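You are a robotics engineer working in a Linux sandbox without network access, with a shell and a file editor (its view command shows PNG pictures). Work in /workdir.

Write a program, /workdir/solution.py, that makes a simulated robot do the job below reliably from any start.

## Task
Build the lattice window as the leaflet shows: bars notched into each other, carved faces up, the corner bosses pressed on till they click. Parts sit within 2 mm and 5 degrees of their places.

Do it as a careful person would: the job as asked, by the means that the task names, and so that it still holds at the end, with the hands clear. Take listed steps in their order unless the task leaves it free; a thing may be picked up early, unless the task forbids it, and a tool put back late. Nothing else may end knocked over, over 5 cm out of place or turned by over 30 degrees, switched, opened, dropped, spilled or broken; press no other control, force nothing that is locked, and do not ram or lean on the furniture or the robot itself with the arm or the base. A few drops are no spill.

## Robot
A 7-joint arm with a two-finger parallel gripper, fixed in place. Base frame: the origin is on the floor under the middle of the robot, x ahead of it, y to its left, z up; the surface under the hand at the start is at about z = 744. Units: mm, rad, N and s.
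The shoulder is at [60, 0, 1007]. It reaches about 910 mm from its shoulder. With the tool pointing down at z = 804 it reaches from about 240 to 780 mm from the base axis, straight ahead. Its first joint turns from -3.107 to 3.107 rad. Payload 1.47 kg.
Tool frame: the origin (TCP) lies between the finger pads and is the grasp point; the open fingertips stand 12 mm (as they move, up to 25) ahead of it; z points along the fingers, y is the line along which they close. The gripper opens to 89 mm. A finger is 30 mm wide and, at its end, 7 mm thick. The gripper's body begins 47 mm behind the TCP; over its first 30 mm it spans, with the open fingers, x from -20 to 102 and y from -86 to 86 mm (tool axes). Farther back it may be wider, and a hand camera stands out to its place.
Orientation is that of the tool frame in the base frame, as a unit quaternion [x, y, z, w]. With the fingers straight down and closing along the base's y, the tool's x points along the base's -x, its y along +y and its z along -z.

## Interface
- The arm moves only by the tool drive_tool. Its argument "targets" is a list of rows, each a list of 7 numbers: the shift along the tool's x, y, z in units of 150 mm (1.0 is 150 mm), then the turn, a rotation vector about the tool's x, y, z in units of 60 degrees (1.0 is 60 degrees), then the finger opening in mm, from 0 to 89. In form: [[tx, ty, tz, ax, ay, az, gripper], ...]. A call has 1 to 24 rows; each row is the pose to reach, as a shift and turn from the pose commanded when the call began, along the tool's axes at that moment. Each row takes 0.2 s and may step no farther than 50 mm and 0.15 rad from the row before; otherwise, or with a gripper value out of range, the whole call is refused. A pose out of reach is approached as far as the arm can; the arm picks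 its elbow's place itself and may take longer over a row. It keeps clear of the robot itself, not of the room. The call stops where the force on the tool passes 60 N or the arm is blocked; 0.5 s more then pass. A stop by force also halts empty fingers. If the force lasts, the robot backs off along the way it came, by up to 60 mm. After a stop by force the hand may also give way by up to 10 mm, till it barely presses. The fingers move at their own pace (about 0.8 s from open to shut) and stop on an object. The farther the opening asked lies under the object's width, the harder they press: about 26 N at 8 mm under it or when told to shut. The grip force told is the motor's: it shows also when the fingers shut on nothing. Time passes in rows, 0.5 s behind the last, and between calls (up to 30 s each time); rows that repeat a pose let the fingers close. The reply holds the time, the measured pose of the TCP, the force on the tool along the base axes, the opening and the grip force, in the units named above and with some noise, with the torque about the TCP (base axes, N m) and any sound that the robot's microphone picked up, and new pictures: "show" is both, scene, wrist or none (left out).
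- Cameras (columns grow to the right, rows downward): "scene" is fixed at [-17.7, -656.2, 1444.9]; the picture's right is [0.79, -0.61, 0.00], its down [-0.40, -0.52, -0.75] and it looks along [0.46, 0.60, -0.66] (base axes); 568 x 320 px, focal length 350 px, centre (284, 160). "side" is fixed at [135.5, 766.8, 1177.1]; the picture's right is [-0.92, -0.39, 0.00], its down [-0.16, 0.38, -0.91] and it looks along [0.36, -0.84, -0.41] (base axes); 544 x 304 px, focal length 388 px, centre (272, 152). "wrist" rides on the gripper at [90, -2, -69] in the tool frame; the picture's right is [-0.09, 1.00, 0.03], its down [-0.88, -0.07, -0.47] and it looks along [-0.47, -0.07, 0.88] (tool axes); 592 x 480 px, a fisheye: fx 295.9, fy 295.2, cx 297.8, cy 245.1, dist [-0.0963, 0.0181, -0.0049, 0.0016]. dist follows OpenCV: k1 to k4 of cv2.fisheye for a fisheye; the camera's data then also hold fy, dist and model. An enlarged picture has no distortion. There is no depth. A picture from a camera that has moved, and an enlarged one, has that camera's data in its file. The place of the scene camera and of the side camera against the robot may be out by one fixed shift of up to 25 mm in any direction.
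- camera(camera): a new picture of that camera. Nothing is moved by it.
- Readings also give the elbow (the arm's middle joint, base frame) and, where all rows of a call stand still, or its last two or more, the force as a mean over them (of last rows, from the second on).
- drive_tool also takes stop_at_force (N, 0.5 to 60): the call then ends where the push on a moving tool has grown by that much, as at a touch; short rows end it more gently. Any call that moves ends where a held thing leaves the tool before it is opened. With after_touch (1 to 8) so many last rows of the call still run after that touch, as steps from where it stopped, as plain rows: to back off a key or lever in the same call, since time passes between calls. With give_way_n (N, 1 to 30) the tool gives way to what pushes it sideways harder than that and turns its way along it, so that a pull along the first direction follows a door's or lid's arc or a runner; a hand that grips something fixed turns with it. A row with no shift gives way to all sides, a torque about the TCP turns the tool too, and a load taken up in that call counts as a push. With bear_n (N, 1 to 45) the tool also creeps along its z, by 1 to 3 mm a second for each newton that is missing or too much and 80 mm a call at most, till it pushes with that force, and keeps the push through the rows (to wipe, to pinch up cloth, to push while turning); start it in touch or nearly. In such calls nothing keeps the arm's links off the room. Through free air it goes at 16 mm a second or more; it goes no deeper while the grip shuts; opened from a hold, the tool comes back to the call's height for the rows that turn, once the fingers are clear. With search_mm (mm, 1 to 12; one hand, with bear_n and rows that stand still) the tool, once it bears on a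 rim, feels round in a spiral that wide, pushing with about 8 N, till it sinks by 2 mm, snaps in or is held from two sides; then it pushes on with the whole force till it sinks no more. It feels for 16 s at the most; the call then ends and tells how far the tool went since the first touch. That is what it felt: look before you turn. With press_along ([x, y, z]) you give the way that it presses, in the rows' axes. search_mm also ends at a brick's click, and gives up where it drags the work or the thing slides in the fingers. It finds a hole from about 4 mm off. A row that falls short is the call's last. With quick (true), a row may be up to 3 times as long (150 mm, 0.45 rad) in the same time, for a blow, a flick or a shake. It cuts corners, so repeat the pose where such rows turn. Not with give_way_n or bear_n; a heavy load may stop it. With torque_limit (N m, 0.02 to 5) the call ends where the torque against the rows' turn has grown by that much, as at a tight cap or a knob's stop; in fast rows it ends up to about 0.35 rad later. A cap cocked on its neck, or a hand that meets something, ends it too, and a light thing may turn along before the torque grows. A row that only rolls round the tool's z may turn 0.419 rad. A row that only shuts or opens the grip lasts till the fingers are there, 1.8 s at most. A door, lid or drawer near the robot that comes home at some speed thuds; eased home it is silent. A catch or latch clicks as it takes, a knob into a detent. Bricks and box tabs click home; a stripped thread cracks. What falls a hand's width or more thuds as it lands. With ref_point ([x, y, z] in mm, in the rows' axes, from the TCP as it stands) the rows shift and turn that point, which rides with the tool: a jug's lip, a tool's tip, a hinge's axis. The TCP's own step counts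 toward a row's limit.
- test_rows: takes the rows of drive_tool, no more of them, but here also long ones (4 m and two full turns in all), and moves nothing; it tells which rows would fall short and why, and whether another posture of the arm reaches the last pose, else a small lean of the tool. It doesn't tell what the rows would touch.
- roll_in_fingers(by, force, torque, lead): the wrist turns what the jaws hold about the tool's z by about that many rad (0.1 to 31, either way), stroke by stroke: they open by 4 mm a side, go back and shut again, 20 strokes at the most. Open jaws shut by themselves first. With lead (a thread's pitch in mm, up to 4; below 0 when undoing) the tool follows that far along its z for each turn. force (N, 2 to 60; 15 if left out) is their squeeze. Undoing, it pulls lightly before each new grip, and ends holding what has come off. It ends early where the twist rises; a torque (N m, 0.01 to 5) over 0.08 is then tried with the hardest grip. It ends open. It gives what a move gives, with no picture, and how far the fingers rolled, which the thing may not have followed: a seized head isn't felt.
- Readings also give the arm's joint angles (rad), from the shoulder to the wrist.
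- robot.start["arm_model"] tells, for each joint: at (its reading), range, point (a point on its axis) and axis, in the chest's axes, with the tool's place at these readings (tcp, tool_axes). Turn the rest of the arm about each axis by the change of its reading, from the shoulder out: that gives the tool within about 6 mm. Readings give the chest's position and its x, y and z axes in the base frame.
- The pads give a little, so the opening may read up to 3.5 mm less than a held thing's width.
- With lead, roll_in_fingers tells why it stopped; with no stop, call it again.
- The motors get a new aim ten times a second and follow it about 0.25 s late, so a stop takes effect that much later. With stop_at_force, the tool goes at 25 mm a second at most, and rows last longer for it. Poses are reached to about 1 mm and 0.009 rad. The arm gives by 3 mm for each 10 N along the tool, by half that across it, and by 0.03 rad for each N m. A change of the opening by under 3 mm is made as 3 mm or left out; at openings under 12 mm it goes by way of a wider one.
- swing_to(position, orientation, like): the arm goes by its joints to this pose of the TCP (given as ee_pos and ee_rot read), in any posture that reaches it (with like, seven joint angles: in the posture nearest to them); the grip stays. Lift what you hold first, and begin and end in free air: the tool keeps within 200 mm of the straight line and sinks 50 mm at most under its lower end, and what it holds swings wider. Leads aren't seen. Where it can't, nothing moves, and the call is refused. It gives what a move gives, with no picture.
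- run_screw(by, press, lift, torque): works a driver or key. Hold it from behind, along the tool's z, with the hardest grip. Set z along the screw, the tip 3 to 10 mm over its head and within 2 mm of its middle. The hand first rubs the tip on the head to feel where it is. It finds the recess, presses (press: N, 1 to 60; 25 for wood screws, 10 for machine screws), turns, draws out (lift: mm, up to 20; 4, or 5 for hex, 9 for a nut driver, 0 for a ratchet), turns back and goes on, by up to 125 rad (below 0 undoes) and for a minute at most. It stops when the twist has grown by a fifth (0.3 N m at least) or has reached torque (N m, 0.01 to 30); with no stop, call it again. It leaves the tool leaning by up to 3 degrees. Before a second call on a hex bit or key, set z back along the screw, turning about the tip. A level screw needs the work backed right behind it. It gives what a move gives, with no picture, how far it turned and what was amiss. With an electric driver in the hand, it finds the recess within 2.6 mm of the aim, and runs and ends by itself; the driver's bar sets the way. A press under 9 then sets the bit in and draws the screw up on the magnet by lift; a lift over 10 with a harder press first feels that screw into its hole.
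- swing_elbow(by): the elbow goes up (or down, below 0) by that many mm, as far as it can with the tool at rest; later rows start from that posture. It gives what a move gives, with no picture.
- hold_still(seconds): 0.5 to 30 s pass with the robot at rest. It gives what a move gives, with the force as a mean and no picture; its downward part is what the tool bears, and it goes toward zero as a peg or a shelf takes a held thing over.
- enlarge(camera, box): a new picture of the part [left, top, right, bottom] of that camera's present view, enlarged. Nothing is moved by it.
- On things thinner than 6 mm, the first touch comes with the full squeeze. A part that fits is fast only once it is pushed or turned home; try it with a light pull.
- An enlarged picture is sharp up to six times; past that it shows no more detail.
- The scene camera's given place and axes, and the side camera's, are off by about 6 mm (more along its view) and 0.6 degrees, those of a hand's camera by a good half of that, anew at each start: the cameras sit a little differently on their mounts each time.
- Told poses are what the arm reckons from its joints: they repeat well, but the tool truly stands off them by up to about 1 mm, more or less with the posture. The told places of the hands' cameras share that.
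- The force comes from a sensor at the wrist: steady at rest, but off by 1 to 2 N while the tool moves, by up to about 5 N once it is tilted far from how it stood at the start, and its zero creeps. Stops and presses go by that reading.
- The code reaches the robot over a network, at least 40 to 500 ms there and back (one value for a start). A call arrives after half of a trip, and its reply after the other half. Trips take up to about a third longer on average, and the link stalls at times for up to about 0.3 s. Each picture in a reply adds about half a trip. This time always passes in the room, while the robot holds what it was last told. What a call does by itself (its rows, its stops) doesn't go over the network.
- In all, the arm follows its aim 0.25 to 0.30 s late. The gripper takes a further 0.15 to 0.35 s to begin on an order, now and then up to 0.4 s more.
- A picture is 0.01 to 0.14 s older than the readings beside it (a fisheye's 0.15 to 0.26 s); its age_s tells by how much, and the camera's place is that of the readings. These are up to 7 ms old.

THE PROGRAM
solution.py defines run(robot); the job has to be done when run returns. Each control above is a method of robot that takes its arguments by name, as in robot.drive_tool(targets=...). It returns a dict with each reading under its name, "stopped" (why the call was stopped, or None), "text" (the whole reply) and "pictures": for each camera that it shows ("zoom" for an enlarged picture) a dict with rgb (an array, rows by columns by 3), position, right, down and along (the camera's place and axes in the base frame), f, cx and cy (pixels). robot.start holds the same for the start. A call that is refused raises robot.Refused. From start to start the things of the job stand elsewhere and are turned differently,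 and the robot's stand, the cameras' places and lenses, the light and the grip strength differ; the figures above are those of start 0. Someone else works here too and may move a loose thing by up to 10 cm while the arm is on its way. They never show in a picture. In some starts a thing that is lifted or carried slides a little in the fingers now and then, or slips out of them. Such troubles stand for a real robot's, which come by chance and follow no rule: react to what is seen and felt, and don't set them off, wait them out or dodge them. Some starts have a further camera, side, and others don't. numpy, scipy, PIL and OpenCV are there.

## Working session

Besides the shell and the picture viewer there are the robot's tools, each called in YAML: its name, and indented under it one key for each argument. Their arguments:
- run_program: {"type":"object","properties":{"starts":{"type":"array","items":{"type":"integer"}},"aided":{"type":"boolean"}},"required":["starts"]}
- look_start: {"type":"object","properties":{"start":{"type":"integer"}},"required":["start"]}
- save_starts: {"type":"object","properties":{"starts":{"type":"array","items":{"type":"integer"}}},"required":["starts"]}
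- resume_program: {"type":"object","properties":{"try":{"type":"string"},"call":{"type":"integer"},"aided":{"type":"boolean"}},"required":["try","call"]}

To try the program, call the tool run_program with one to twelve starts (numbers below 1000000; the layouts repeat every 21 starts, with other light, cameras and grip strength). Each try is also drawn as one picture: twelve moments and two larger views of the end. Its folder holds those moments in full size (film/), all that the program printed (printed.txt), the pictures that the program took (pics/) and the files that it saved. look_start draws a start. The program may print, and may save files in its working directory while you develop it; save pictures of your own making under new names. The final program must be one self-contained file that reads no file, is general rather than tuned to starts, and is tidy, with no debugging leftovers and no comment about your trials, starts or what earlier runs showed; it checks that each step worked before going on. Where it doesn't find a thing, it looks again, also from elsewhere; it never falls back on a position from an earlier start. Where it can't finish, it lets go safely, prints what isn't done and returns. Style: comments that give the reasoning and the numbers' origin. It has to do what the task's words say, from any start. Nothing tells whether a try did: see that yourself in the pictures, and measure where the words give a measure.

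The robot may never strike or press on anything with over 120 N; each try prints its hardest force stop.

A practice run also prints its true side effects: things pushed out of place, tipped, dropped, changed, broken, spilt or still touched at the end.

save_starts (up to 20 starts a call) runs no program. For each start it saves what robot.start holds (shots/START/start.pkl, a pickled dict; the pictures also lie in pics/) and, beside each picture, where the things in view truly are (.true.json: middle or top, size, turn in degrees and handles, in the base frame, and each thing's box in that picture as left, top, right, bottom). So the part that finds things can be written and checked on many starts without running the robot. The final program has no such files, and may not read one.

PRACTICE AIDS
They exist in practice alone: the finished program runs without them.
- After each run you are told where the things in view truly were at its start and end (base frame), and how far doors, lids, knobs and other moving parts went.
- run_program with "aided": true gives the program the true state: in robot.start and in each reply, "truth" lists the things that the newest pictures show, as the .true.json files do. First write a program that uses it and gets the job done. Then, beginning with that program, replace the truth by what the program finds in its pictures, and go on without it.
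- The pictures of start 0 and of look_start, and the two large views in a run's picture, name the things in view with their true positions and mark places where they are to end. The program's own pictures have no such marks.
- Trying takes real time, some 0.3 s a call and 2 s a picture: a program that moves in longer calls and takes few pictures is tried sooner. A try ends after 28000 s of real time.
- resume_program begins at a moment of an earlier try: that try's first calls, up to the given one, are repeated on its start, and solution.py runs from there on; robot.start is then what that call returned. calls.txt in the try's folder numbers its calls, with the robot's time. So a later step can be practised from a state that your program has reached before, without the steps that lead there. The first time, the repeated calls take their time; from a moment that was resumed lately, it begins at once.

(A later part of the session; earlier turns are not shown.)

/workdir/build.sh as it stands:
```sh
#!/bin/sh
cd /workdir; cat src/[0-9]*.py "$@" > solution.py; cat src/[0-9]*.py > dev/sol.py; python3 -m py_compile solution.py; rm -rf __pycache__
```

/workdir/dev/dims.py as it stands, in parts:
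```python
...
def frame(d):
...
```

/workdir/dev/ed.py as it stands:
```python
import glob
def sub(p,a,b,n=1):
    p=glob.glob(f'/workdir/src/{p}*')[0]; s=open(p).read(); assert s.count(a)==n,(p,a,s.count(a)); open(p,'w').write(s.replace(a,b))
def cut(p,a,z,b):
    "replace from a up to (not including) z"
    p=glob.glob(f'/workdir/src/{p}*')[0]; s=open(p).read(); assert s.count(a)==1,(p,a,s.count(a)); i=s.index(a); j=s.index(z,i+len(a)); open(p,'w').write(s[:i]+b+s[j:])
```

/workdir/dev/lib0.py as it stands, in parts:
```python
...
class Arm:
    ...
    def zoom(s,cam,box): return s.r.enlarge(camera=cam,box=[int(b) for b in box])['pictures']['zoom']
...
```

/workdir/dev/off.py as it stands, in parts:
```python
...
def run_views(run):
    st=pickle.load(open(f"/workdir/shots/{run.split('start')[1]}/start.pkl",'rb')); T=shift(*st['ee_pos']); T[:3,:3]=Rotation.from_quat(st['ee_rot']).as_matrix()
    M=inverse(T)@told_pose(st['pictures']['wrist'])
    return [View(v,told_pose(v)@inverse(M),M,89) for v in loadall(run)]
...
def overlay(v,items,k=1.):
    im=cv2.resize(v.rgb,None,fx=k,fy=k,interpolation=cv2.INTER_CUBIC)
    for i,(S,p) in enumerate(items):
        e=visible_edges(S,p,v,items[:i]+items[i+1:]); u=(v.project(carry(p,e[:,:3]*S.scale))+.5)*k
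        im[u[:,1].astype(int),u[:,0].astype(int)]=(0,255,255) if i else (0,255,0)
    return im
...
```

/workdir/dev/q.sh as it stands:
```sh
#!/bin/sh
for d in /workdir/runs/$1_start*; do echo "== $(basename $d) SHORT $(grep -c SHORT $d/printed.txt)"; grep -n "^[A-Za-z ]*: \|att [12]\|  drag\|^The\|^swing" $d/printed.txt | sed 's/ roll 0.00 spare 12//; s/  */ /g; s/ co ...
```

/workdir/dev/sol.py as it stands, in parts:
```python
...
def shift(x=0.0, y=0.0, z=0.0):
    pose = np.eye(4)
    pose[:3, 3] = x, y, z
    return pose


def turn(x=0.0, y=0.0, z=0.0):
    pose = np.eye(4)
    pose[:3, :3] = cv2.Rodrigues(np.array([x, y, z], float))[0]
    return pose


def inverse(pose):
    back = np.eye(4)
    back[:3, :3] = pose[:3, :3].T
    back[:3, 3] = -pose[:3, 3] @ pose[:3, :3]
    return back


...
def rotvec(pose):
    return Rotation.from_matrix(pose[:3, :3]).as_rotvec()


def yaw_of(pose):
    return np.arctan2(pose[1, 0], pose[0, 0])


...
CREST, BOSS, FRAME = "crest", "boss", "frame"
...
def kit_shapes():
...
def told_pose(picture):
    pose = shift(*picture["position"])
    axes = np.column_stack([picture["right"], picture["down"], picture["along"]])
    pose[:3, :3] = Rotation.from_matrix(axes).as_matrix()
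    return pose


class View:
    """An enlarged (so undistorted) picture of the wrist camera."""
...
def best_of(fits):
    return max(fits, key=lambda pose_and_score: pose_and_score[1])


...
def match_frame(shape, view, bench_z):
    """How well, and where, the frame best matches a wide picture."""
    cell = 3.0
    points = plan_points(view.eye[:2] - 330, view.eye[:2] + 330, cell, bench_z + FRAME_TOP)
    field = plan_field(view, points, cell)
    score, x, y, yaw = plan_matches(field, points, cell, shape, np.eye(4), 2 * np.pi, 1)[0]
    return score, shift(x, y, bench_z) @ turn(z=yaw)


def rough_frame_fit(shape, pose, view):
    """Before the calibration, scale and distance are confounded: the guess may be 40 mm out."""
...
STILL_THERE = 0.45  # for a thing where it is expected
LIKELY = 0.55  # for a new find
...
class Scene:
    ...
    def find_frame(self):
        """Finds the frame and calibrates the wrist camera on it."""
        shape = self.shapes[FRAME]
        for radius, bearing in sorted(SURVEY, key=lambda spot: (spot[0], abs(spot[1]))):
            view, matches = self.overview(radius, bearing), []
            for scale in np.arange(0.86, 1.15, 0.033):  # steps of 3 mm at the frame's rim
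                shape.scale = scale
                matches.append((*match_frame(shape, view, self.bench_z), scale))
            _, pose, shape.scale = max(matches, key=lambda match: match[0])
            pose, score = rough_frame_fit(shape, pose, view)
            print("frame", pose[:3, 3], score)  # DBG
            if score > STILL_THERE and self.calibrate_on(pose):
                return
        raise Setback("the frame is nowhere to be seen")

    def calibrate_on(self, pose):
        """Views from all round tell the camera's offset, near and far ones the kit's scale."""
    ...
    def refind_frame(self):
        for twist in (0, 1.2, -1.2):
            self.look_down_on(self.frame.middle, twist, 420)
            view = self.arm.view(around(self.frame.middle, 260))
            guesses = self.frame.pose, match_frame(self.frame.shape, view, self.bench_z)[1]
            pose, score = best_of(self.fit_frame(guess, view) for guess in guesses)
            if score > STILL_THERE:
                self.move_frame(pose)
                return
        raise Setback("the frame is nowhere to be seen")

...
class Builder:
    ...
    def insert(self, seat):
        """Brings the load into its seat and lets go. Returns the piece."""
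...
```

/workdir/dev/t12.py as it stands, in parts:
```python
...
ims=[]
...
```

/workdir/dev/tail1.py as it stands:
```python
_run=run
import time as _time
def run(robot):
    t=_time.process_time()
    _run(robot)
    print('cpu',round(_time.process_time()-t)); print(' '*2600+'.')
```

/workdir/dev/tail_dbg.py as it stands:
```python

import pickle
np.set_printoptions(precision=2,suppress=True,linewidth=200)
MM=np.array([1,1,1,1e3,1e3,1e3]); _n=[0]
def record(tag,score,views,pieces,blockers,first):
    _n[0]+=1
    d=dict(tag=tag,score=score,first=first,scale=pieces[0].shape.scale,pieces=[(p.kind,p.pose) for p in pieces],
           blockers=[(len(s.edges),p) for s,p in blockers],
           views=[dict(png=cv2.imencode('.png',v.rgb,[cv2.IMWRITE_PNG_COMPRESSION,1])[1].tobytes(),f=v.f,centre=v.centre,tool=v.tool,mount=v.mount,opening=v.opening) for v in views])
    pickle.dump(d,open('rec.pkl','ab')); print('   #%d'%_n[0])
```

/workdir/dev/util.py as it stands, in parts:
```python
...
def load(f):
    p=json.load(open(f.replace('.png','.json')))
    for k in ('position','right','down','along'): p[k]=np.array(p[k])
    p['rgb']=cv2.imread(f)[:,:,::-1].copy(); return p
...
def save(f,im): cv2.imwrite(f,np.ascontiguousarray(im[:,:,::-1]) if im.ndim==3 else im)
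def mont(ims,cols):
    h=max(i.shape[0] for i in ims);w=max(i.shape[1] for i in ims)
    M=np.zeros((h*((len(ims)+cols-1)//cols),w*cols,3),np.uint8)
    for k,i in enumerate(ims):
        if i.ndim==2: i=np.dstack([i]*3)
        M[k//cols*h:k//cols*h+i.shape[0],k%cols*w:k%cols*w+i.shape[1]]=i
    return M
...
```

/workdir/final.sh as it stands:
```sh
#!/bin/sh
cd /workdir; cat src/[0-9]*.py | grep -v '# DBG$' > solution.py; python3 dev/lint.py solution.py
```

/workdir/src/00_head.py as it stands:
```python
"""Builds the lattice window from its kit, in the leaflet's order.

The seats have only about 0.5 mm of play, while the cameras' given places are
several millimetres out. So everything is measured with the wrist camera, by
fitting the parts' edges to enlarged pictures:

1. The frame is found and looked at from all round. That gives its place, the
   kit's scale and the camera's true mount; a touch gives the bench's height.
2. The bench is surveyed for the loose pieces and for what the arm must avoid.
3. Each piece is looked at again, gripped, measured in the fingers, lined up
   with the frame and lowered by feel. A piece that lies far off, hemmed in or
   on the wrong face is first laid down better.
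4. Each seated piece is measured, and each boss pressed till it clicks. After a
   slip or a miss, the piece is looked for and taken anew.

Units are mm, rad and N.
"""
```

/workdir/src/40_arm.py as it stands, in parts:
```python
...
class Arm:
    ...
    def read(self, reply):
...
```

```bash
cd /workdir; head -20 runs/030_start38/printed.txt | cut -c1-150; dev/q.sh 030 12; grep -h "^frame " runs/0[12]*/printed.txt runs/030*/printed.txt | awk '{print substr($NF,1,4)}' | sort | tr '\n' ' '
```

```text
frame [456.86  60.24 741.31] 0.4473798815459692
frame [ 481.99 -213.31  792.77] 0.15434360261187263
frame [455.15  62.3  741.3 ] 0.4436725943093078
straighten [ 0.26 -0.54 -0.96  1.96 -0.49  1.39  0.4 ]
  -> [-0.96 -0.25 -0.04  1.98 -0.01  1.26  0.  ]
frame [ 394.02 -243.46  725.25] 0.13022229997150844
frame [357.13 309.39 743.57] 0.16190235460657137
frame [710.54  88.34 774.81] 0.10990143475513779
frame [695.54 130.28 700.52] 0.1526595070833635
frame [ 536.52 -253.37  796.19] 0.13599697946065725
frame [508.17 380.16 742.81] 0.09430130565747254
frame [ 413.33 -533.07  704.26] 0.22607341925919178
Stopped: the frame is nowhere to be seen
Not in place: 4 x dark bar, 4 x pale bar, 1 x crest, 2 x side moulding, 2 x cross moulding, 4 x boss
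cpu 256
                                                                                                                                                      
== 030_start34 SHORT 0
121:dark bar: it is no longer where it lay
318:crest: it is no longer where it lay
590:The lattice window is built.
== 030_start35 SHORT 0
138:dark bar: it is no longer where it lay
511:boss: stopped in row 7: the held thing left the tool; the commanded pose is now the me
602:The lattice window is built.
== 030_start36 SHORT 0
556:The lattice window is built.
== 030_start37 SHORT 0
578:The lattice window is built.
== 030_start38 SHORT 0
13:Stopped: the frame is nowhere to be seen
14:Not in place: 4 x dark bar, 4 x pale bar, 1 x crest, 2 x side moulding, 2 x cross mould
== 030_start39 SHORT 0
572:The lattice window is built.
== 030_start40 SHORT 1
514:The lattice window is built.
== 030_start41 SHORT 0
175:dark bar: stopped in row 10: the held thing left the tool; the commanded pose is now t
354:crest: it is no longer where it lay
492:cross moulding: stopped in row 5: the held thing left the tool; the commanded pose is 
665:The lattice window is built.
0.09 0.10 0.12 0.13 0.13 0.15 0.15 0.16 0.18 0.22 0.40 0.41 0.42 0.44 0.44 0.44 0.45 0.64 0.64 0.68 0.70 0.71 0.72 0.72 0.72 0.73 0.73 0.74 0.74 0.75 0.75 0.76 0.76 0.77 0.77 0.77 0.78 0.78 0.78 0.78 0.78 0.78 0.79 0.79 0.80 0.80 0.80 0.80 0.81 0.81 0.81 0.82 0.82 0.82 0.82 0.83 0.83 0.83 0.83 0.84 0.84 0.84 0.84 0.84 0.84 0.84 0.85 0.85 0.85 0.86 0.86 0.86 0.86 0.87 
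```

```bash
cd /workdir/dev && python3 - <<'E'
from off import *
fs=sorted(glob.glob('/workdir/runs/030_start38/pics/*zoom.png'))
save('/tmp/m.png',mont([np.asarray(load(f)['rgb']) for f in [fs[0],fs[2]]],2))
E
```

```text
(no output)
```

View /tmp/m.png

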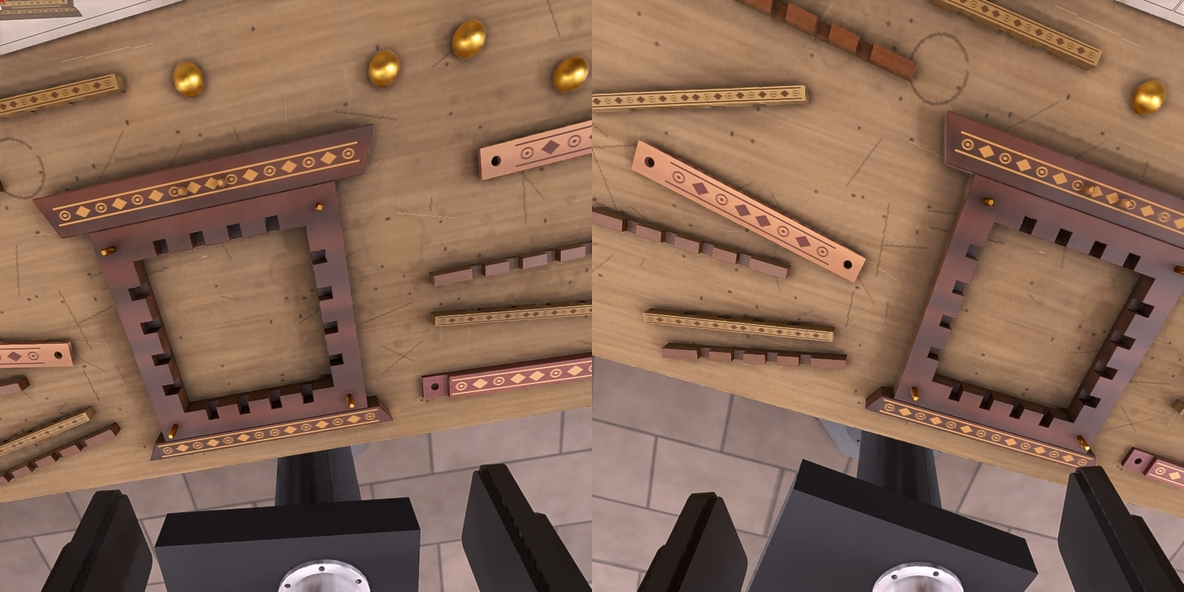

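```bash
cd /workdir && grep "^frame .* 0\.4" runs/0[123]*/printed.txt | cut -c1-80; cd dev && python3 - <<'E'
from off import *
V=run_views('030_start38')
V=[v for v in V if v.rgb.shape[0]==v.rgb.shape[1]]
S=kit_shapes()[FRAME]; ims=[]
for view in (V[0],):
    matches=[]
    for scale in np.arange(0.86, 1.15, 0.033):
        S.scale=scale; matches.append((*match_frame(S,view,744.),scale))
        p,sc=rough_frame_fit(S,matches[-1][1],view)
        print(round(scale,3),round(matches[-1][0],3),matches[-1][1][:2,3],round(yaw_of(matches[-1][1]),3),'->',p[:3,3],rotvec(p),round(sc,2))
    _,pose,S.scale=max(matches,key=lambda m:m[0])
    p,sc=rough_frame_fit(S,pose,view)
    ims.append(overlay(view,[(S,p)],2)[200:1000,0:900])
save('/tmp/m.png',ims[0])
E
```

```text
runs/015_start9/printed.txt:frame [514.21  20.31 742.68] 0.41504631945650666
runs/017_start9/printed.txt:frame [514.44  20.28 742.77] 0.4205167807935688
runs/019_start19/printed.txt:frame [488.67 125.81 743.43] 0.44497929065194386
runs/024_start28/printed.txt:frame [518.97  17.01 738.34] 0.4020883152396941
runs/024_start32/printed.txt:frame [498.   -28.87 737.42] 0.45147499824568854
runs/030_start38/printed.txt:frame [456.86  60.24 741.31] 0.4473798815459692
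runs/030_start38/printed.txt:frame [455.15  62.3  741.3 ] 0.4436725943093078
0.86 0.292 [485.6  70. ] -3.053 -> [490.12  60.29 770.91] [-0.02  0.   -3.04] 0.2
0.893 0.324 [482.6  73. ] -3.056 -> [483.36  71.38 742.12] [-0.03 -0.01 -3.04] 0.22
0.926 0.295 [440.6  70. ] -3.042 -> [472.77  52.12 795.26] [-0.    0.   -3.04] 0.41
0.959 0.286 [494.6  70. ] 0.128 -> [492.08  68.57 751.44] [-0.02  0.03  0.11] 0.22
0.992 0.346 [491.6  58. ] 0.092 -> [464.92  56.09 768.58] [ 0.  -0.   0.1] 0.43
1.025 0.406 [458.6  61. ] -3.037 -> [460.84  58.21 754.81] [ 0.    0.   -3.04] 0.44
1.058 0.517 [455.6  61. ] -3.04 -> [456.86  60.24 741.31] [ 0.    0.   -3.04] 0.45
1.091 0.469 [458.6  61. ] -1.487 -> [453.1   62.14 728.52] [-0.    0.   -1.46] 0.86
1.124 0.296 [461.6  58. ] -3.046 -> [448.9   64.31 714.31] [ 0.    0.   -3.04] 0.48
```

View /tmp/m.png

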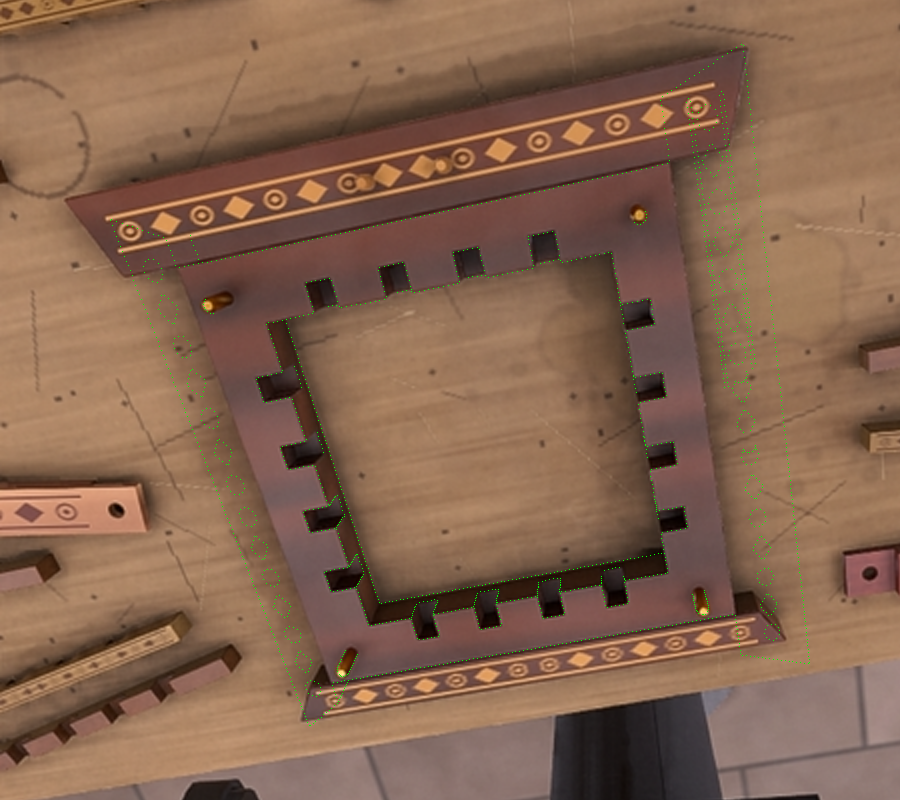

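```bash
cd /workdir/dev && python3 - <<'E'
from ed import *
sub('50','''    """How well, and where, the frame best matches a wide picture."""
''','''    """How well the frame best matches a wide picture, and the poses that it may then have.

    So coarsely seen, it is little more than a square, which fits four ways round.
    """
''')
sub('50','''    return score, shift(x, y, bench_z) @ turn(z=yaw)
''','''    return score, [shift(x, y, bench_z) @ turn(z=yaw + k * np.pi / 2) for k in range(4)]
''')
sub('60','''            _, pose, shape.scale = max(matches, key=lambda match: match[0])
            pose, score = rough_frame_fit(shape, pose, view)
''','''            _, guesses, shape.scale = max(matches, key=lambda match: match[0])
            pose, score = best_of(rough_frame_fit(shape, guess, view) for guess in guesses)
''')
sub('60','''            guesses = self.frame.pose, match_frame(self.frame.shape, view, self.bench_z)[1]
''','''            guesses = self.frame.pose, *match_frame(self.frame.shape, view, self.bench_z)[1]
''')
E
cd ..; ./build.sh dev/tail_dbg.py dev/tail1.py; cd dev; cat > /tmp/ff.py <<'E'
import sys; sys.path.insert(0,'/workdir/dev')
from off import *
from multiprocessing import Pool
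def one(d):
    fs=sorted(glob.glob(d+'/pics/*zoom.png'),key=lambda s:int(s.split('/')[-1].split('_')[0]))
    p=load(fs[0]); w=load(d+'/pics/000_wrist.png')
    M=np.array([[-.09,-.88,-.47,90],[1,-.07,-.07,-2],[.03,-.47,.88,-69],[0,0,0,1.]]); M[:3,:3]=Rotation.from_matrix(M[:3,:3]).as_matrix()
    view=View(p,told_pose(p)@inverse(M),M,89); S=kit_shapes()[FRAME]; matches=[]
    for scale in np.arange(0.86, 1.15, 0.033):
        S.scale=scale; matches.append((*match_frame(S,view,744.),scale))
    m,g,S.scale=max(matches,key=lambda m:m[0])
    return d.split('start')[1],round(m,2),[round(rough_frame_fit(S,x,view)[1],2) for x in g]
if __name__=='__main__':
    ds={}
    for d in sorted(glob.glob('/workdir/runs/0[123]*_start*')):
        if int(d.split('/')[-1][:3])>=13 and 'calibrated' in open(d+'/printed.txt').read() or d.endswith('030_start38'): ds[d.split('start')[1]]=d
    with Pool(2) as P:
        for r in P.imap(one,ds.values()): print(r[0],r[1],int(np.argmax(r[2])),max(r[2]),sorted(r[2])[-2],end=' | ',flush=True)
E
timeout 570 python3 /tmp/ff.py
```

```text
0 0.52 0 0.86 0.47 | 13 0.59 0 0.87 0.42 | 8 0.51 0 0.8 0.41 | 1 0.5 0 0.8 0.45 | 2 0.57 0 0.88 0.47 | 3 0.5 0 0.74 0.38 | 9 0.53 1 0.86 0.47 | 16 0.51 0 0.83 0.47 | 4 0.57 0 0.73 0.42 | 5 0.55 0 0.83 0.41 | 10 0.59 0 0.77 0.41 | 11 0.6 0 0.86 0.44 | 12 0.5 0 0.78 0.44 | 14 0.52 0 0.83 0.44 | 6 0.58 0 0.73 0.46 | 7 0.55 0 0.78 0.4 | 15 0.54 0 0.79 0.5 | 17 0.58 0 0.85 0.45 | 18 0.4 0 0.72 0.49 | 19 0.5 1 0.77 0.46 | 20 0.52 0 0.86 0.44 | 21 0.51 0 0.84 0.47 | 22 0.48 0 0.75 0.41 | 23 0.57 0 0.84 0.46 | 24 0.53 0 0.82 0.44 | 25 0.49 0 0.76 0.45 | 26 0.63 0 0.74 0.4 | 27 0.53 0 0.8 0.48 | 28 0.5 1 0.79 0.42 | 29 0.5 0 0.82 0.43 | 30 0.58 0 0.86 0.4 | 31 0.56 0 0.75 0.48 | 32 0.5 3 0.82 0.45 | 33 0.61 0 0.8 0.43 |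 34 0.54 0 0.82 0.4 | 35 0.66 0 0.86 0.48 | 36 0.47 0 0.79 0.5 | 37 0.55 0 0.85 0.46 | 38 0.52 1 0.86 0.46 | 39 0.38 0 0.85 0.53 | 
```

```bash
cd /workdir/dev && python3 - <<'E'
from ed import *
sub('60','if score > STILL_THERE and self.calibrate_on(pose):','if score > LIKELY and self.calibrate_on(pose):')
E
cd ..; ./build.sh dev/tail_dbg.py dev/tail1.py; rm -rf runs/00[2-8]_*/pics runs/02[5-8]_*/pics
```

```text
(no output)
```

run_program:
  starts: [38,42,43,44,45,46,47,48,49,50,51,52]

```text
start 38: the program ran to its end; ended at 1487 s after 959 calls; force stops 0; side effects: none; picture: runs/031_start38/film.png
truly, at the start (base frame, mm): dark lattice bar middle [313.0, 306.0, 746.0], turned -70.0 degrees; pale lattice bar middle [513.0, 420.0, 746.0], turned 116.0 degrees; dark lattice bar middle [397.0, 396.0, 746.0], turned -83.0 degrees; pale lattice bar middle [443.0, -226.0, 746.0], turned 90.0 degrees; dark lattice bar middle [598.0, 355.0, 746.0], turned 93.0 degrees; pale lattice bar middle [660.0, 224.0, 746.0], turned 95.0 degrees; dark lattice bar middle [494.0, -223.0, 746.0], turned -84.0 degrees; pale lattice bar middle [340.0, 330.0, 746.0], turned -72.0 degrees; side moulding middle [373.0, -233.0, 744.0], turned -86.0 degrees; cross moulding middle [445.0, 348.0, 744.0], turned 86.0 degrees; side moulding middle [637.0, 468.0, 744.0], turned 107.0 degrees; cross moulding middle [597.0, -274.0, 744.0], turned -82.0 degrees; peacock crest middle [756.0, -299.0, 745.0], turned 63.0 degrees; corner boss middle [666.0, 75.0, 746.0], turned 180.0 degrees; corner boss middle [642.0, -238.0, 746.0], turned -101.0 degrees; corner boss middle [673.0, -153.0, 746.0], turned 65.0 degrees
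truly, at the end (base frame, mm): dark lattice bar middle [406.0, 53.0, 755.0], turned -84.0 degrees; pale lattice bar middle [459.0, 42.0, 755.0], turned 6.0 degrees; dark lattice bar middle [440.0, 57.0, 755.0], turned -84.0 degrees; pale lattice bar middle [463.0, 8.0, 755.0], turned -174.0 degrees; dark lattice bar middle [508.0, 65.0, 755.0], turned 96.0 degrees; pale lattice bar middle [451.0, 110.0, 755.0], turned 6.0 degrees; dark lattice bar middle [474.0, 61.0, 755.0], turned 96.0 degrees; pale lattice bar middle [455.0, 76.0, 755.0], turned -174.0 degrees; side moulding middle [467.0, -35.0, 770.0], turned 6.0 degrees; cross moulding middle [551.0, 69.0, 770.0], turned 96.0 degrees; side moulding middle [446.0, 153.0, 770.0], turned 6.0 degrees; cross moulding middle [363.0, 48.0, 770.0], turned 96.0 degrees; peacock crest middle [598.0, 75.0, 771.0], turned -84.0 degrees; corner boss middle [561.0, -24.0, 785.0], turned 126.0 degrees; corner boss middle [352.0, 143.0, 785.0], turned -156.0 degrees; corner boss middle [373.0, -45.0, 785.0], turned -169.0 degrees
                                                                                                                                                                                                                                                                                                                                                                                                                                                                                                                                                                                                                                                                                                                                                                                                                                                                                                                                                                                                                                                                                                                                                                                                                                                                                                                                                            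                                                                                                                                                                                                                                                                                                                                                                                                                                                                                                                                                                                                                                                                                                                                                                                                                                                                                                                                                                                                                                                                                                                                                                                                                                      .

start 42: the program ran to its end; ended at 1371 s after 827 calls; force stops 0; side effects: none; picture: runs/031_start42/film.png
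truly, at the start (base frame, mm): dark lattice bar middle [369.0, 274.0, 752.0], turned -107.0 degrees; pale lattice bar middle [432.0, 257.0, 752.0], turned 87.0 degrees; dark lattice bar middle [556.0, 108.0, 752.0], turned 8.0 degrees; pale lattice bar middle [507.0, 264.0, 752.0], turned -88.0 degrees; dark lattice bar middle [551.0, 304.0, 752.0], turned 88.0 degrees; pale lattice bar middle [474.0, 234.0, 752.0], turned -86.0 degrees; dark lattice bar middle [745.0, 235.0, 752.0], turned -43.0 degrees; pale lattice bar middle [661.0, 228.0, 752.0], turned -73.0 degrees; side moulding middle [331.0, -368.0, 750.0], turned 84.0 degrees; cross moulding middle [388.0, -378.0, 750.0], turned -103.0 degrees; side moulding middle [464.0, -333.0, 750.0], turned -101.0 degrees; cross moulding middle [504.0, -371.0, 750.0], turned -99.0 degrees; peacock crest middle [566.0, -452.0, 751.0], turned -179.0 degrees; corner boss middle [524.0, -507.0, 752.0], turned 175.0 degrees; corner boss middle [687.0, -31.0, 752.0], turned 81.0 degrees; corner boss middle [612.0, -311.0, 752.0], turned -23.0 degrees
truly, at the end (base frame, mm): dark lattice bar middle [424.0, -62.0, 760.0], turned 87.0 degrees; pale lattice bar middle [472.0, -49.0, 760.0], turned -3.0 degrees; dark lattice bar middle [455.0, -63.0, 760.0], turned -93.0 degrees; pale lattice bar middle [470.0, -80.0, 760.0], turned 177.0 degrees; dark lattice bar middle [518.0, -68.0, 760.0], turned 87.0 degrees; pale lattice bar middle [474.0, -17.0, 760.0], turned -3.0 degrees; dark lattice bar middle [487.0, -66.0, 760.0], turned -93.0 degrees; pale lattice bar middle [468.0, -112.0, 760.0], turned 177.0 degrees; side moulding middle [476.0, 22.0, 774.0], turned 177.0 degrees; cross moulding middle [385.0, -61.0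, 774.0], turned -93.0 degrees; side moulding middle [466.0, -151.0, 774.0], turned -3.0 degrees; cross moulding middle [557.0, -71.0, 774.0], turned -93.0 degrees; peacock crest middle [600.0, -72.0, 775.0], turned -93.0 degrees; corner boss middle [389.0, 27.0, 788.0], turned 131.0 degrees; corner boss middle [562.0, 17.0, 788.0], turned 48.0 degrees; corner boss middle [552.0, -156.0, 788.0], turned 94.0 degrees
                                                                                                                                                                                                                                                                                                                                                                                                                                                                                                                                                                                                                                                                                                                                                                                                                                                                                                                                                                                                                                                                                                                                                                                                                                                                                                                                                                                                                                                                                                                                                                                                                                                                                                                                                                                                                                                                                                                                                                                                                                                             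                                                                                                                                                                                                                                                                                                                                                                                                                                                                                                                                     .

start 43: the program ran to its end; ended at 1367 s after 860 calls; force stops 0; side effects: none; picture: runs/031_start43/film.png
truly, at the start (base frame, mm): dark lattice bar middle [448.0, 237.0, 751.0], turned -97.0 degrees; pale lattice bar middle [483.0, 196.0, 751.0], turned -108.0 degrees; dark lattice bar middle [554.0, 226.0, 751.0], turned -103.0 degrees; pale lattice bar middle [585.0, 200.0, 751.0], turned -105.0 degrees; dark lattice bar middle [633.0, 195.0, 751.0], turned -100.0 degrees; pale lattice bar middle [333.0, -353.0, 751.0], turned 79.0 degrees; dark lattice bar middle [807.0, 155.0, 751.0], turned -107.0 degrees; pale lattice bar middle [486.0, -377.0, 751.0], turned -92.0 degrees; side moulding middle [303.0, -312.0, 749.0], turned -100.0 degrees; cross moulding middle [675.0, 191.0, 749.0], turned 83.0 degrees; side moulding middle [696.0, 1.0, 749.0], turned -107.0 degrees; cross moulding middle [396.0, -403.0, 749.0], turned -101.0 degrees; peacock crest middle [584.0, -496.0, 750.0], turned 1.0 degrees; corner boss middle [703.0, -421.0, 750.0], turned 153.0 degrees; corner boss middle [440.0, -286.0, 750.0], turned 132.0 degrees; corner boss middle [592.0, -324.0, 750.0], turned -123.0 degrees
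truly, at the end (base frame, mm): dark lattice bar middle [462.0, -68.0, 758.0], turned -100.0 degrees; pale lattice bar middle [516.0, -30.0, 758.0], turned 170.0 degrees; dark lattice bar middle [492.0, -73.0, 758.0], turned -100.0 degrees; pale lattice bar middle [510.0, -60.0, 758.0], turned 170.0 degrees; dark lattice bar middle [554.0, -84.0, 758.0], turned -100.0 degrees; pale lattice bar middle [505.0, -91.0, 758.0], turned 170.0 degrees; dark lattice bar middle [523.0, -79.0, 758.0], turned -100.0 degrees; pale lattice bar middle [500.0, -122.0, 758.0], turned -10.0 degrees; side moulding middle [493.0, -161.0, 772.0], turned -10.0 degrees; cross moulding middle [592.0, -91.0, 772.0], turned 80.0 degrees; side moulding middle [523.0, 9.0, 772.0], turned 170.0 degrees; cross moulding middle [424.0, -61.0, 772.0], turned -100.0 degrees; peacock crest middle [634.0, -98.0, 773.0], turned -100.0 degrees; corner boss middle [438.0, 23.0, 786.0], turned 83.0 degrees; corner boss middle [408.0, -146.0, 786.0], turned -117.0 degrees; corner boss middle [607.0, -6.0, 786.0], turned -162.0 degrees
                                                                                                                                                                                                                                                                                                                                                                                                                                                                                                                                                                                                                                                                                                                                                                                                                                                                                                                                                                                                                                                                                                                                                                                                                                                                                                                                    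                                                                                                                                                                                                                                                                                                                                                                                                                                                                                                                                                                                                                                                                                                                                                                                                                                                                                                                                                                                                                                                                                                                                                                                                                                                              .

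start 44: the program ran to its end; ended at 1283 s after 866 calls; force stops 0; side effects: none; picture: runs/031_start44/film.png
truly, at the start (base frame, mm): dark lattice bar middle [332.0, 272.0, 739.0], turned -89.0 degrees; pale lattice bar middle [290.0, 153.0, 739.0], turned -87.0 degrees; dark lattice bar middle [744.0, 339.0, 739.0], turned 71.0 degrees; pale lattice bar middle [421.0, 321.0, 739.0], turned -98.0 degrees; dark lattice bar middle [465.0, 270.0, 739.0], turned -95.0 degrees; pale lattice bar middle [575.0, 343.0, 739.0], turned -86.0 degrees; dark lattice bar middle [630.0, 289.0, 739.0], turned 88.0 degrees; pale lattice bar middle [373.0, 251.0, 739.0], turned -82.0 degrees; side moulding middle [420.0, -280.0, 737.0], turned 91.0 degrees; cross moulding middle [500.0, -266.0, 737.0], turned 98.0 degrees; side moulding middle [587.0, -285.0, 737.0], turned 87.0 degrees; cross moulding middle [359.0, -302.0, 737.0], turned 99.0 degrees; peacock crest middle [656.0, -374.0, 738.0], turned -66.0 degrees; corner boss middle [648.0, 149.0, 739.0], turned -71.0 degrees; corner boss middle [657.0, -89.0, 739.0], turned -54.0 degrees; corner boss middle [629.0, -306.0, 739.0], turned -33.0 degrees
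truly, at the end (base frame, mm): dark lattice bar middle [407.0, 0.0, 748.0], turned 95.0 degrees; pale lattice bar middle [453.0, 57.0, 748.0], turned -175.0 degrees; dark lattice bar middle [441.0, 4.0, 748.0], turned -85.0 degrees; pale lattice bar middle [457.0, 23.0, 748.0], turned -175.0 degrees; dark lattice bar middle [475.0, 8.0, 748.0], turned 95.0 degrees; pale lattice bar middle [460.0, -11.0, 748.0], turned -175.0 degrees; dark lattice bar middle [509.0, 11.0, 748.0], turned -85.0 degrees; pale lattice bar middle [463.0, -46.0, 748.0], turned -175.0 degrees; side moulding middle [467.0, -89.0, 763.0], turned -174.0 degrees; cross moulding middle [553.0, 15.0, 763.0], turned 95.0 degrees; side moulding middle [449.0, 100.0, 763.0], turned -175.0 degrees; cross moulding middle [364.0, -4.0, 763.0], turned 95.0 degrees; peacock crest middle [598.0, 19.0, 764.0], turned -84.0 degrees; corner boss middle [543.0, 108.0, 778.0], turned 82.0 degrees; corner boss middle [561.0, -80.0, 778.0], turned 70.0 degrees; corner boss middle [355.0, 91.0, 778.0], turned -88.0 degrees
                                                                                                                                                                                                                                                                                                                                                                                                                                                                                                                                                                                                                                                                                                                                                                                                                                                                                                                                                                                                                                                                                                                                                                                                                                                                                                                                                      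                                                                                                                                                                                                                                                                                                                                                                                                                                                                                                                                                                                                                                                                                                                                                                                                                                                                                                                                                                                                                                                                                                                                                                                                                                            .

start 45: the program ran to its end; ended at 1329 s after 944 calls; force stops 0; side effects: none; picture: runs/031_start45/film.png
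truly, at the start (base frame, mm): dark lattice bar middle [697.0, 154.0, 742.0], turned 79.0 degrees; pale lattice bar middle [400.0, 260.0, 742.0], turned 93.0 degrees; dark lattice bar middle [360.0, -44.0, 742.0], turned 96.0 degrees; pale lattice bar middle [524.0, 234.0, 742.0], turned -89.0 degrees; dark lattice bar middle [631.0, 221.0, 742.0], turned -94.0 degrees; pale lattice bar middle [742.0, 153.0, 742.0], turned 73.0 degrees; dark lattice bar middle [553.0, 192.0, 742.0], turned -89.0 degrees; pale lattice bar middle [485.0, 310.0, 742.0], turned 78.0 degrees; side moulding middle [391.0, -407.0, 740.0], turned 72.0 degrees; cross moulding middle [458.0, -362.0, 740.0], turned -100.0 degrees; side moulding middle [505.0, -371.0, 740.0], turned -94.0 degrees; cross moulding middle [687.0, -424.0, 740.0], turned -159.0 degrees; peacock crest middle [704.0, -351.0, 741.0], turned -9.0 degrees; corner boss middle [728.0, 6.0, 742.0], turned 167.0 degrees; corner boss middle [623.0, -402.0, 742.0], turned -95.0 degrees; corner boss middle [683.0, -257.0, 742.0], turned 130.0 degrees
truly, at the end (base frame, mm): dark lattice bar middle [564.0, -44.0, 750.0], turned -85.0 degrees; pale lattice bar middle [521.0, -63.0, 750.0], turned 5.0 degrees; dark lattice bar middle [474.0, -51.0, 750.0], turned 95.0 degrees; pale lattice bar middle [516.0, -3.0, 750.0], turned 5.0 degrees; dark lattice bar middle [534.0, -47.0, 750.0], turned 95.0 degrees; pale lattice bar middle [518.0, -33.0, 750.0], turned 5.0 degrees; dark lattice bar middle [504.0, -49.0, 750.0], turned 95.0 degrees; pale lattice bar middle [523.0, -93.0, 750.0], turned 5.0 degrees; side moulding middle [512.0, 34.0, 763.0], turned -175.0 degrees; cross moulding middle [437.0, -55.0, 763.0], turned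 -85.0 degrees; side moulding middle [526.0, -131.0, 763.0], turned 5.0 degrees; cross moulding middle [602.0, -42.0, 763.0], turned 95.0 degrees; peacock crest middle [642.0, -37.0, 764.0], turned -85.0 degrees; corner boss middle [594.0, 41.0, 776.0], turned -159.0 degrees; corner boss middle [430.0, 27.0, 776.0], turned -150.0 degrees; corner boss middle [608.0, -124.0, 776.0], turned -105.0 degrees
                                                                                                                                                                                                                                                                                                                                                                                                                                                                                                                                                                                                                                                                                                                                                                                                                                                                                                                                                                                                                                                                                                                                                                                                                                                                                                                                                                                                                                                                                                                                                                                                                                                                                                                                                                                                                                                                                                                                                                                                                                                                          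                                                                                                                                                                                                                                                                                                                                                                                                                                                                                                                        .

start 46: the program ran to its end; ended at 1072 s after 816 calls; force stops 0; side effects: none; picture: runs/031_start46/film.png
truly, at the start (base frame, mm): dark lattice bar middle [349.0, 167.0, 740.0], turned -102.0 degrees; pale lattice bar middle [653.0, 162.0, 740.0], turned -109.0 degrees; dark lattice bar middle [607.0, 119.0, 740.0], turned -105.0 degrees; pale lattice bar middle [429.0, -495.0, 740.0], turned 86.0 degrees; dark lattice bar middle [556.0, 187.0, 740.0], turned -103.0 degrees; pale lattice bar middle [454.0, 132.0, 740.0], turned -100.0 degrees; dark lattice bar middle [414.0, 171.0, 740.0], turned -102.0 degrees; pale lattice bar middle [259.0, -418.0, 740.0], turned 81.0 degrees; side moulding middle [226.0, -357.0, 737.0], turned -99.0 degrees; cross moulding middle [819.0, 138.0, 737.0], turned 59.0 degrees; side moulding middle [361.0, -408.0, 737.0], turned -95.0 degrees; cross moulding middle [508.0, 132.0, 737.0], turned -100.0 degrees; peacock crest middle [521.0, -358.0, 738.0], turned 156.0 degrees; corner boss middle [661.0, -247.0, 739.0], turned 68.0 degrees; corner boss middle [618.0, -203.0, 739.0], turned -35.0 degrees; corner boss middle [673.0, -35.0, 739.0], turned 92.0 degrees
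truly, at the end (base frame, mm): dark lattice bar middle [406.0, -117.0, 748.0], turned -103.0 degrees; pale lattice bar middle [426.0, -104.0, 748.0], turned 167.0 degrees; dark lattice bar middle [473.0, -132.0, 748.0], turned 77.0 degrees; pale lattice bar middle [418.0, -137.0, 748.0], turned 167.0 degrees; dark lattice bar middle [439.0, -125.0, 748.0], turned -103.0 degrees; pale lattice bar middle [434.0, -71.0, 748.0], turned -13.0 degrees; dark lattice bar middle [373.0, -109.0, 748.0], turned 77.0 degrees; pale lattice bar middle [411.0, -171.0, 748.0], turned 167.0 degrees; side moulding middle [444.0, -29.0, 763.0], turned -13.0 degrees; cross moulding middle [331.0, -99.0, 763.0], turned -103.0 degrees; side moulding middle [401.0, -212.0, 763.0], turned -13.0 degrees; cross moulding middle [515.0, -142.0, 763.0], turned 77.0 degrees; peacock crest middle [560.0, -153.0, 764.0], turned -103.0 degrees; corner boss middle [310.0, -191.0, 778.0], turned -67.0 degrees; corner boss middle [493.0, -234.0, 778.0], turned 71.0 degrees; corner boss middle [536.0, -51.0, 778.0], turned 49.0 degrees
                                                                                                                                                                                                                                                                                                                                                                                                                                                                                                                                                                                                                                                                                                                                                                                                                                                                                                                                                                                                                                                                                                                                                                                                                                                                                                                              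                                                                                                                                                                                                                                                                                                                                                                                                                                                                                                                                                                                                                                                                                                                                                                                                                                                                                                                                                                                                                                                                                                                                                                                                                                                                    .

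start 47: the program ran to its end; ended at 1398 s after 843 calls; force stops 0; side effects: none; picture: runs/031_start47/film.png
truly, at the start (base frame, mm): dark lattice bar middle [396.0, 250.0, 756.0], turned -85.0 degrees; pale lattice bar middle [456.0, 206.0, 756.0], turned -72.0 degrees; dark lattice bar middle [637.0, -446.0, 756.0], turned -70.0 degrees; pale lattice bar middle [666.0, 231.0, 756.0], turned -101.0 degrees; dark lattice bar middle [738.0, 345.0, 756.0], turned 74.0 degrees; pale lattice bar middle [613.0, 214.0, 756.0], turned -103.0 degrees; dark lattice bar middle [528.0, 243.0, 756.0], turned -90.0 degrees; pale lattice bar middle [497.0, 259.0, 756.0], turned 86.0 degrees; side moulding middle [445.0, -261.0, 754.0], turned -72.0 degrees; cross moulding middle [506.0, -262.0, 754.0], turned -87.0 degrees; side moulding middle [548.0, -312.0, 754.0], turned -87.0 degrees; cross moulding middle [562.0, 249.0, 754.0], turned -88.0 degrees; peacock crest middle [719.0, -265.0, 755.0], turned -70.0 degrees; corner boss middle [740.0, -181.0, 755.0], turned 163.0 degrees; corner boss middle [755.0, -384.0, 755.0], turned -105.0 degrees; corner boss middle [701.0, 35.0, 755.0], turned 107.0 degrees
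truly, at the end (base frame, mm): dark lattice bar middle [501.0, -23.0, 763.0], turned -86.0 degrees; pale lattice bar middle [549.0, -65.0, 763.0], turned -176.0 degrees; dark lattice bar middle [561.0, -19.0, 763.0], turned -86.0 degrees; pale lattice bar middle [545.0, -5.0, 763.0], turned -176.0 degrees; dark lattice bar middle [590.0, -17.0, 763.0], turned 94.0 degrees; pale lattice bar middle [542.0, 24.0, 763.0], turned -176.0 degrees; dark lattice bar middle [531.0, -21.0, 763.0], turned 94.0 degrees; pale lattice bar middle [547.0, -35.0, 763.0], turned 4.0 degrees; side moulding middle [552.0, -102.0, 776.0], turned 4.0 degrees; cross moulding middle [465.0, -26.0, 776.0], turned -86.0 degrees; side moulding middle [540.0, 62.0, 776.0], turned 4.0 degrees; cross moulding middle [628.0, -14.0, 776.0], turned 94.0 degrees; peacock crest middle [669.0, -11.0, 777.0], turned -85.0 degrees; corner boss middle [470.0, -108.0, 789.0], turned -72.0 degrees; corner boss middle [458.0, 56.0, 789.0], turned -160.0 degrees; corner boss middle [621.0, 68.0, 789.0], turned 52.0 degrees
                                                                                                                                                                                                                                                                                                                                                                                                                                                                                                                                                                                                                                                                                                                                                                                                                                                                                                                                                                                                                                                                                                                                                                                                                                                                                                                                                  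                                                                                                                                                                                                                                                                                                                                                                                                                                                                                                                                                                                                                                                                                                                                                                                                                                                                                                                                                                                                                                                                                                                                                                                                                                                .

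start 48: the program ran to its end; ended at 1211 s after 795 calls; force stops 0; side effects: none; picture: runs/031_start48/film.png
truly, at the start (base frame, mm): dark lattice bar middle [271.0, 336.0, 739.0], turned 98.0 degrees; pale lattice bar middle [373.0, -299.0, 739.0], turned -83.0 degrees; dark lattice bar middle [381.0, 306.0, 739.0], turned -99.0 degrees; pale lattice bar middle [436.0, 297.0, 739.0], turned -79.0 degrees; dark lattice bar middle [615.0, 431.0, 739.0], turned 92.0 degrees; pale lattice bar middle [541.0, 341.0, 739.0], turned -89.0 degrees; dark lattice bar middle [472.0, 387.0, 739.0], turned -91.0 degrees; pale lattice bar middle [647.0, 206.0, 739.0], turned -102.0 degrees; side moulding middle [339.0, 364.0, 737.0], turned 90.0 degrees; cross moulding middle [449.0, -287.0, 737.0], turned -96.0 degrees; side moulding middle [517.0, -334.0, 737.0], turned 105.0 degrees; cross moulding middle [558.0, -272.0, 737.0], turned -75.0 degrees; peacock crest middle [652.0, -200.0, 738.0], turned 153.0 degrees; corner boss middle [676.0, -131.0, 738.0], turned 64.0 degrees; corner boss middle [532.0, -134.0, 738.0], turned -166.0 degrees; corner boss middle [637.0, 52.0, 738.0], turned -69.0 degrees
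truly, at the end (base frame, mm): dark lattice bar middle [436.0, 38.0, 746.0], turned 95.0 degrees; pale lattice bar middle [456.0, -7.0, 746.0], turned 5.0 degrees; dark lattice bar middle [405.0, 35.0, 746.0], turned -85.0 degrees; pale lattice bar middle [450.0, 55.0, 746.0], turned -175.0 degrees; dark lattice bar middle [467.0, 40.0, 746.0], turned 95.0 degrees; pale lattice bar middle [453.0, 24.0, 746.0], turned -175.0 degrees; dark lattice bar middle [498.0, 43.0, 746.0], turned -85.0 degrees; pale lattice bar middle [447.0, 85.0, 746.0], turned -175.0 degrees; side moulding middle [443.0, 124.0, 760.0], turned 5.0 degrees; cross moulding middle [367.0, 31.0, 760.0], turned 95.0 degrees; side moulding middle [459.0, -46.0, 760.0], turned -175.0 degrees; cross moulding middle [536.0, 47.0, 760.0], turned 95.0 degrees; peacock crest middle [578.0, 50.0, 761.0], turned -84.0 degrees; corner boss middle [528.0, 132.0, 773.0], turned 10.0 degrees; corner boss middle [374.0, -53.0, 773.0], turned -42.0 degrees; corner boss middle [544.0, -38.0, 773.0], turned 26.0 degrees
                                                                                                                                                                                                                                                                                                                                                                                                                                                                                                                                                                                                                                                                                                                                                                                                                                                                                                                                                                                                                                                                                                                                                                                                                                                                                                                                                          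                                                                                                                                                                                                                                                                                                                                                                                                                                                                                                                                                                                                                                                                                                                                                                                                                                                                                                                                                                                                                                                                                                                                                                                                                                        .

start 49: the program ran to its end; ended at 1164 s after 819 calls; force stops 0; side effects: none; picture: runs/031_start49/film.png
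truly, at the start (base frame, mm): dark lattice bar middle [368.0, 40.0, 757.0], turned -83.0 degrees; pale lattice bar middle [419.0, 262.0, 757.0], turned -96.0 degrees; dark lattice bar middle [585.0, 282.0, 757.0], turned -79.0 degrees; pale lattice bar middle [390.0, 302.0, 757.0], turned -96.0 degrees; dark lattice bar middle [498.0, 260.0, 757.0], turned 96.0 degrees; pale lattice bar middle [523.0, 361.0, 757.0], turned 102.0 degrees; dark lattice bar middle [613.0, 311.0, 757.0], turned -77.0 degrees; pale lattice bar middle [782.0, 355.0, 757.0], turned 16.0 degrees; side moulding middle [427.0, -293.0, 755.0], turned 102.0 degrees; cross moulding middle [490.0, -326.0, 755.0], turned -84.0 degrees; side moulding middle [540.0, -252.0, 755.0], turned -79.0 degrees; cross moulding middle [603.0, -266.0, 755.0], turned -74.0 degrees; peacock crest middle [639.0, -171.0, 756.0], turned 21.0 degrees; corner boss middle [738.0, 76.0, 756.0], turned -114.0 degrees; corner boss middle [678.0, -231.0, 756.0], turned -56.0 degrees; corner boss middle [654.0, -292.0, 756.0], turned 90.0 degrees
truly, at the end (base frame, mm): dark lattice bar middle [474.0, 8.0, 765.0], turned 96.0 degrees; pale lattice bar middle [519.0, 63.0, 765.0], turned -174.0 degrees; dark lattice bar middle [574.0, 18.0, 765.0], turned -84.0 degrees; pale lattice bar middle [522.0, 29.0, 765.0], turned -174.0 degrees; dark lattice bar middle [508.0, 11.0, 765.0], turned 96.0 degrees; pale lattice bar middle [526.0, -4.0, 765.0], turned 6.0 degrees; dark lattice bar middle [541.0, 14.0, 765.0], turned -84.0 degrees; pale lattice bar middle [529.0, -37.0, 765.0], turned 6.0 degrees; side moulding middle [515.0, 105.0, 780.0], turned -174.0 degrees; cross moulding middle [432.0, 3.0, 780.0],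 turned -84.0 degrees; side moulding middle [534.0, -79.0, 780.0], turned 6.0 degrees; cross moulding middle [617.0, 23.0, 780.0], turned -84.0 degrees; peacock crest middle [662.0, 27.0, 781.0], turned -84.0 degrees; corner boss middle [607.0, 114.0, 795.0], turned -77.0 degrees; corner boss middle [442.0, -89.0, 795.0], turned 70.0 degrees; corner boss middle [423.0, 95.0, 795.0], turned 36.0 degrees
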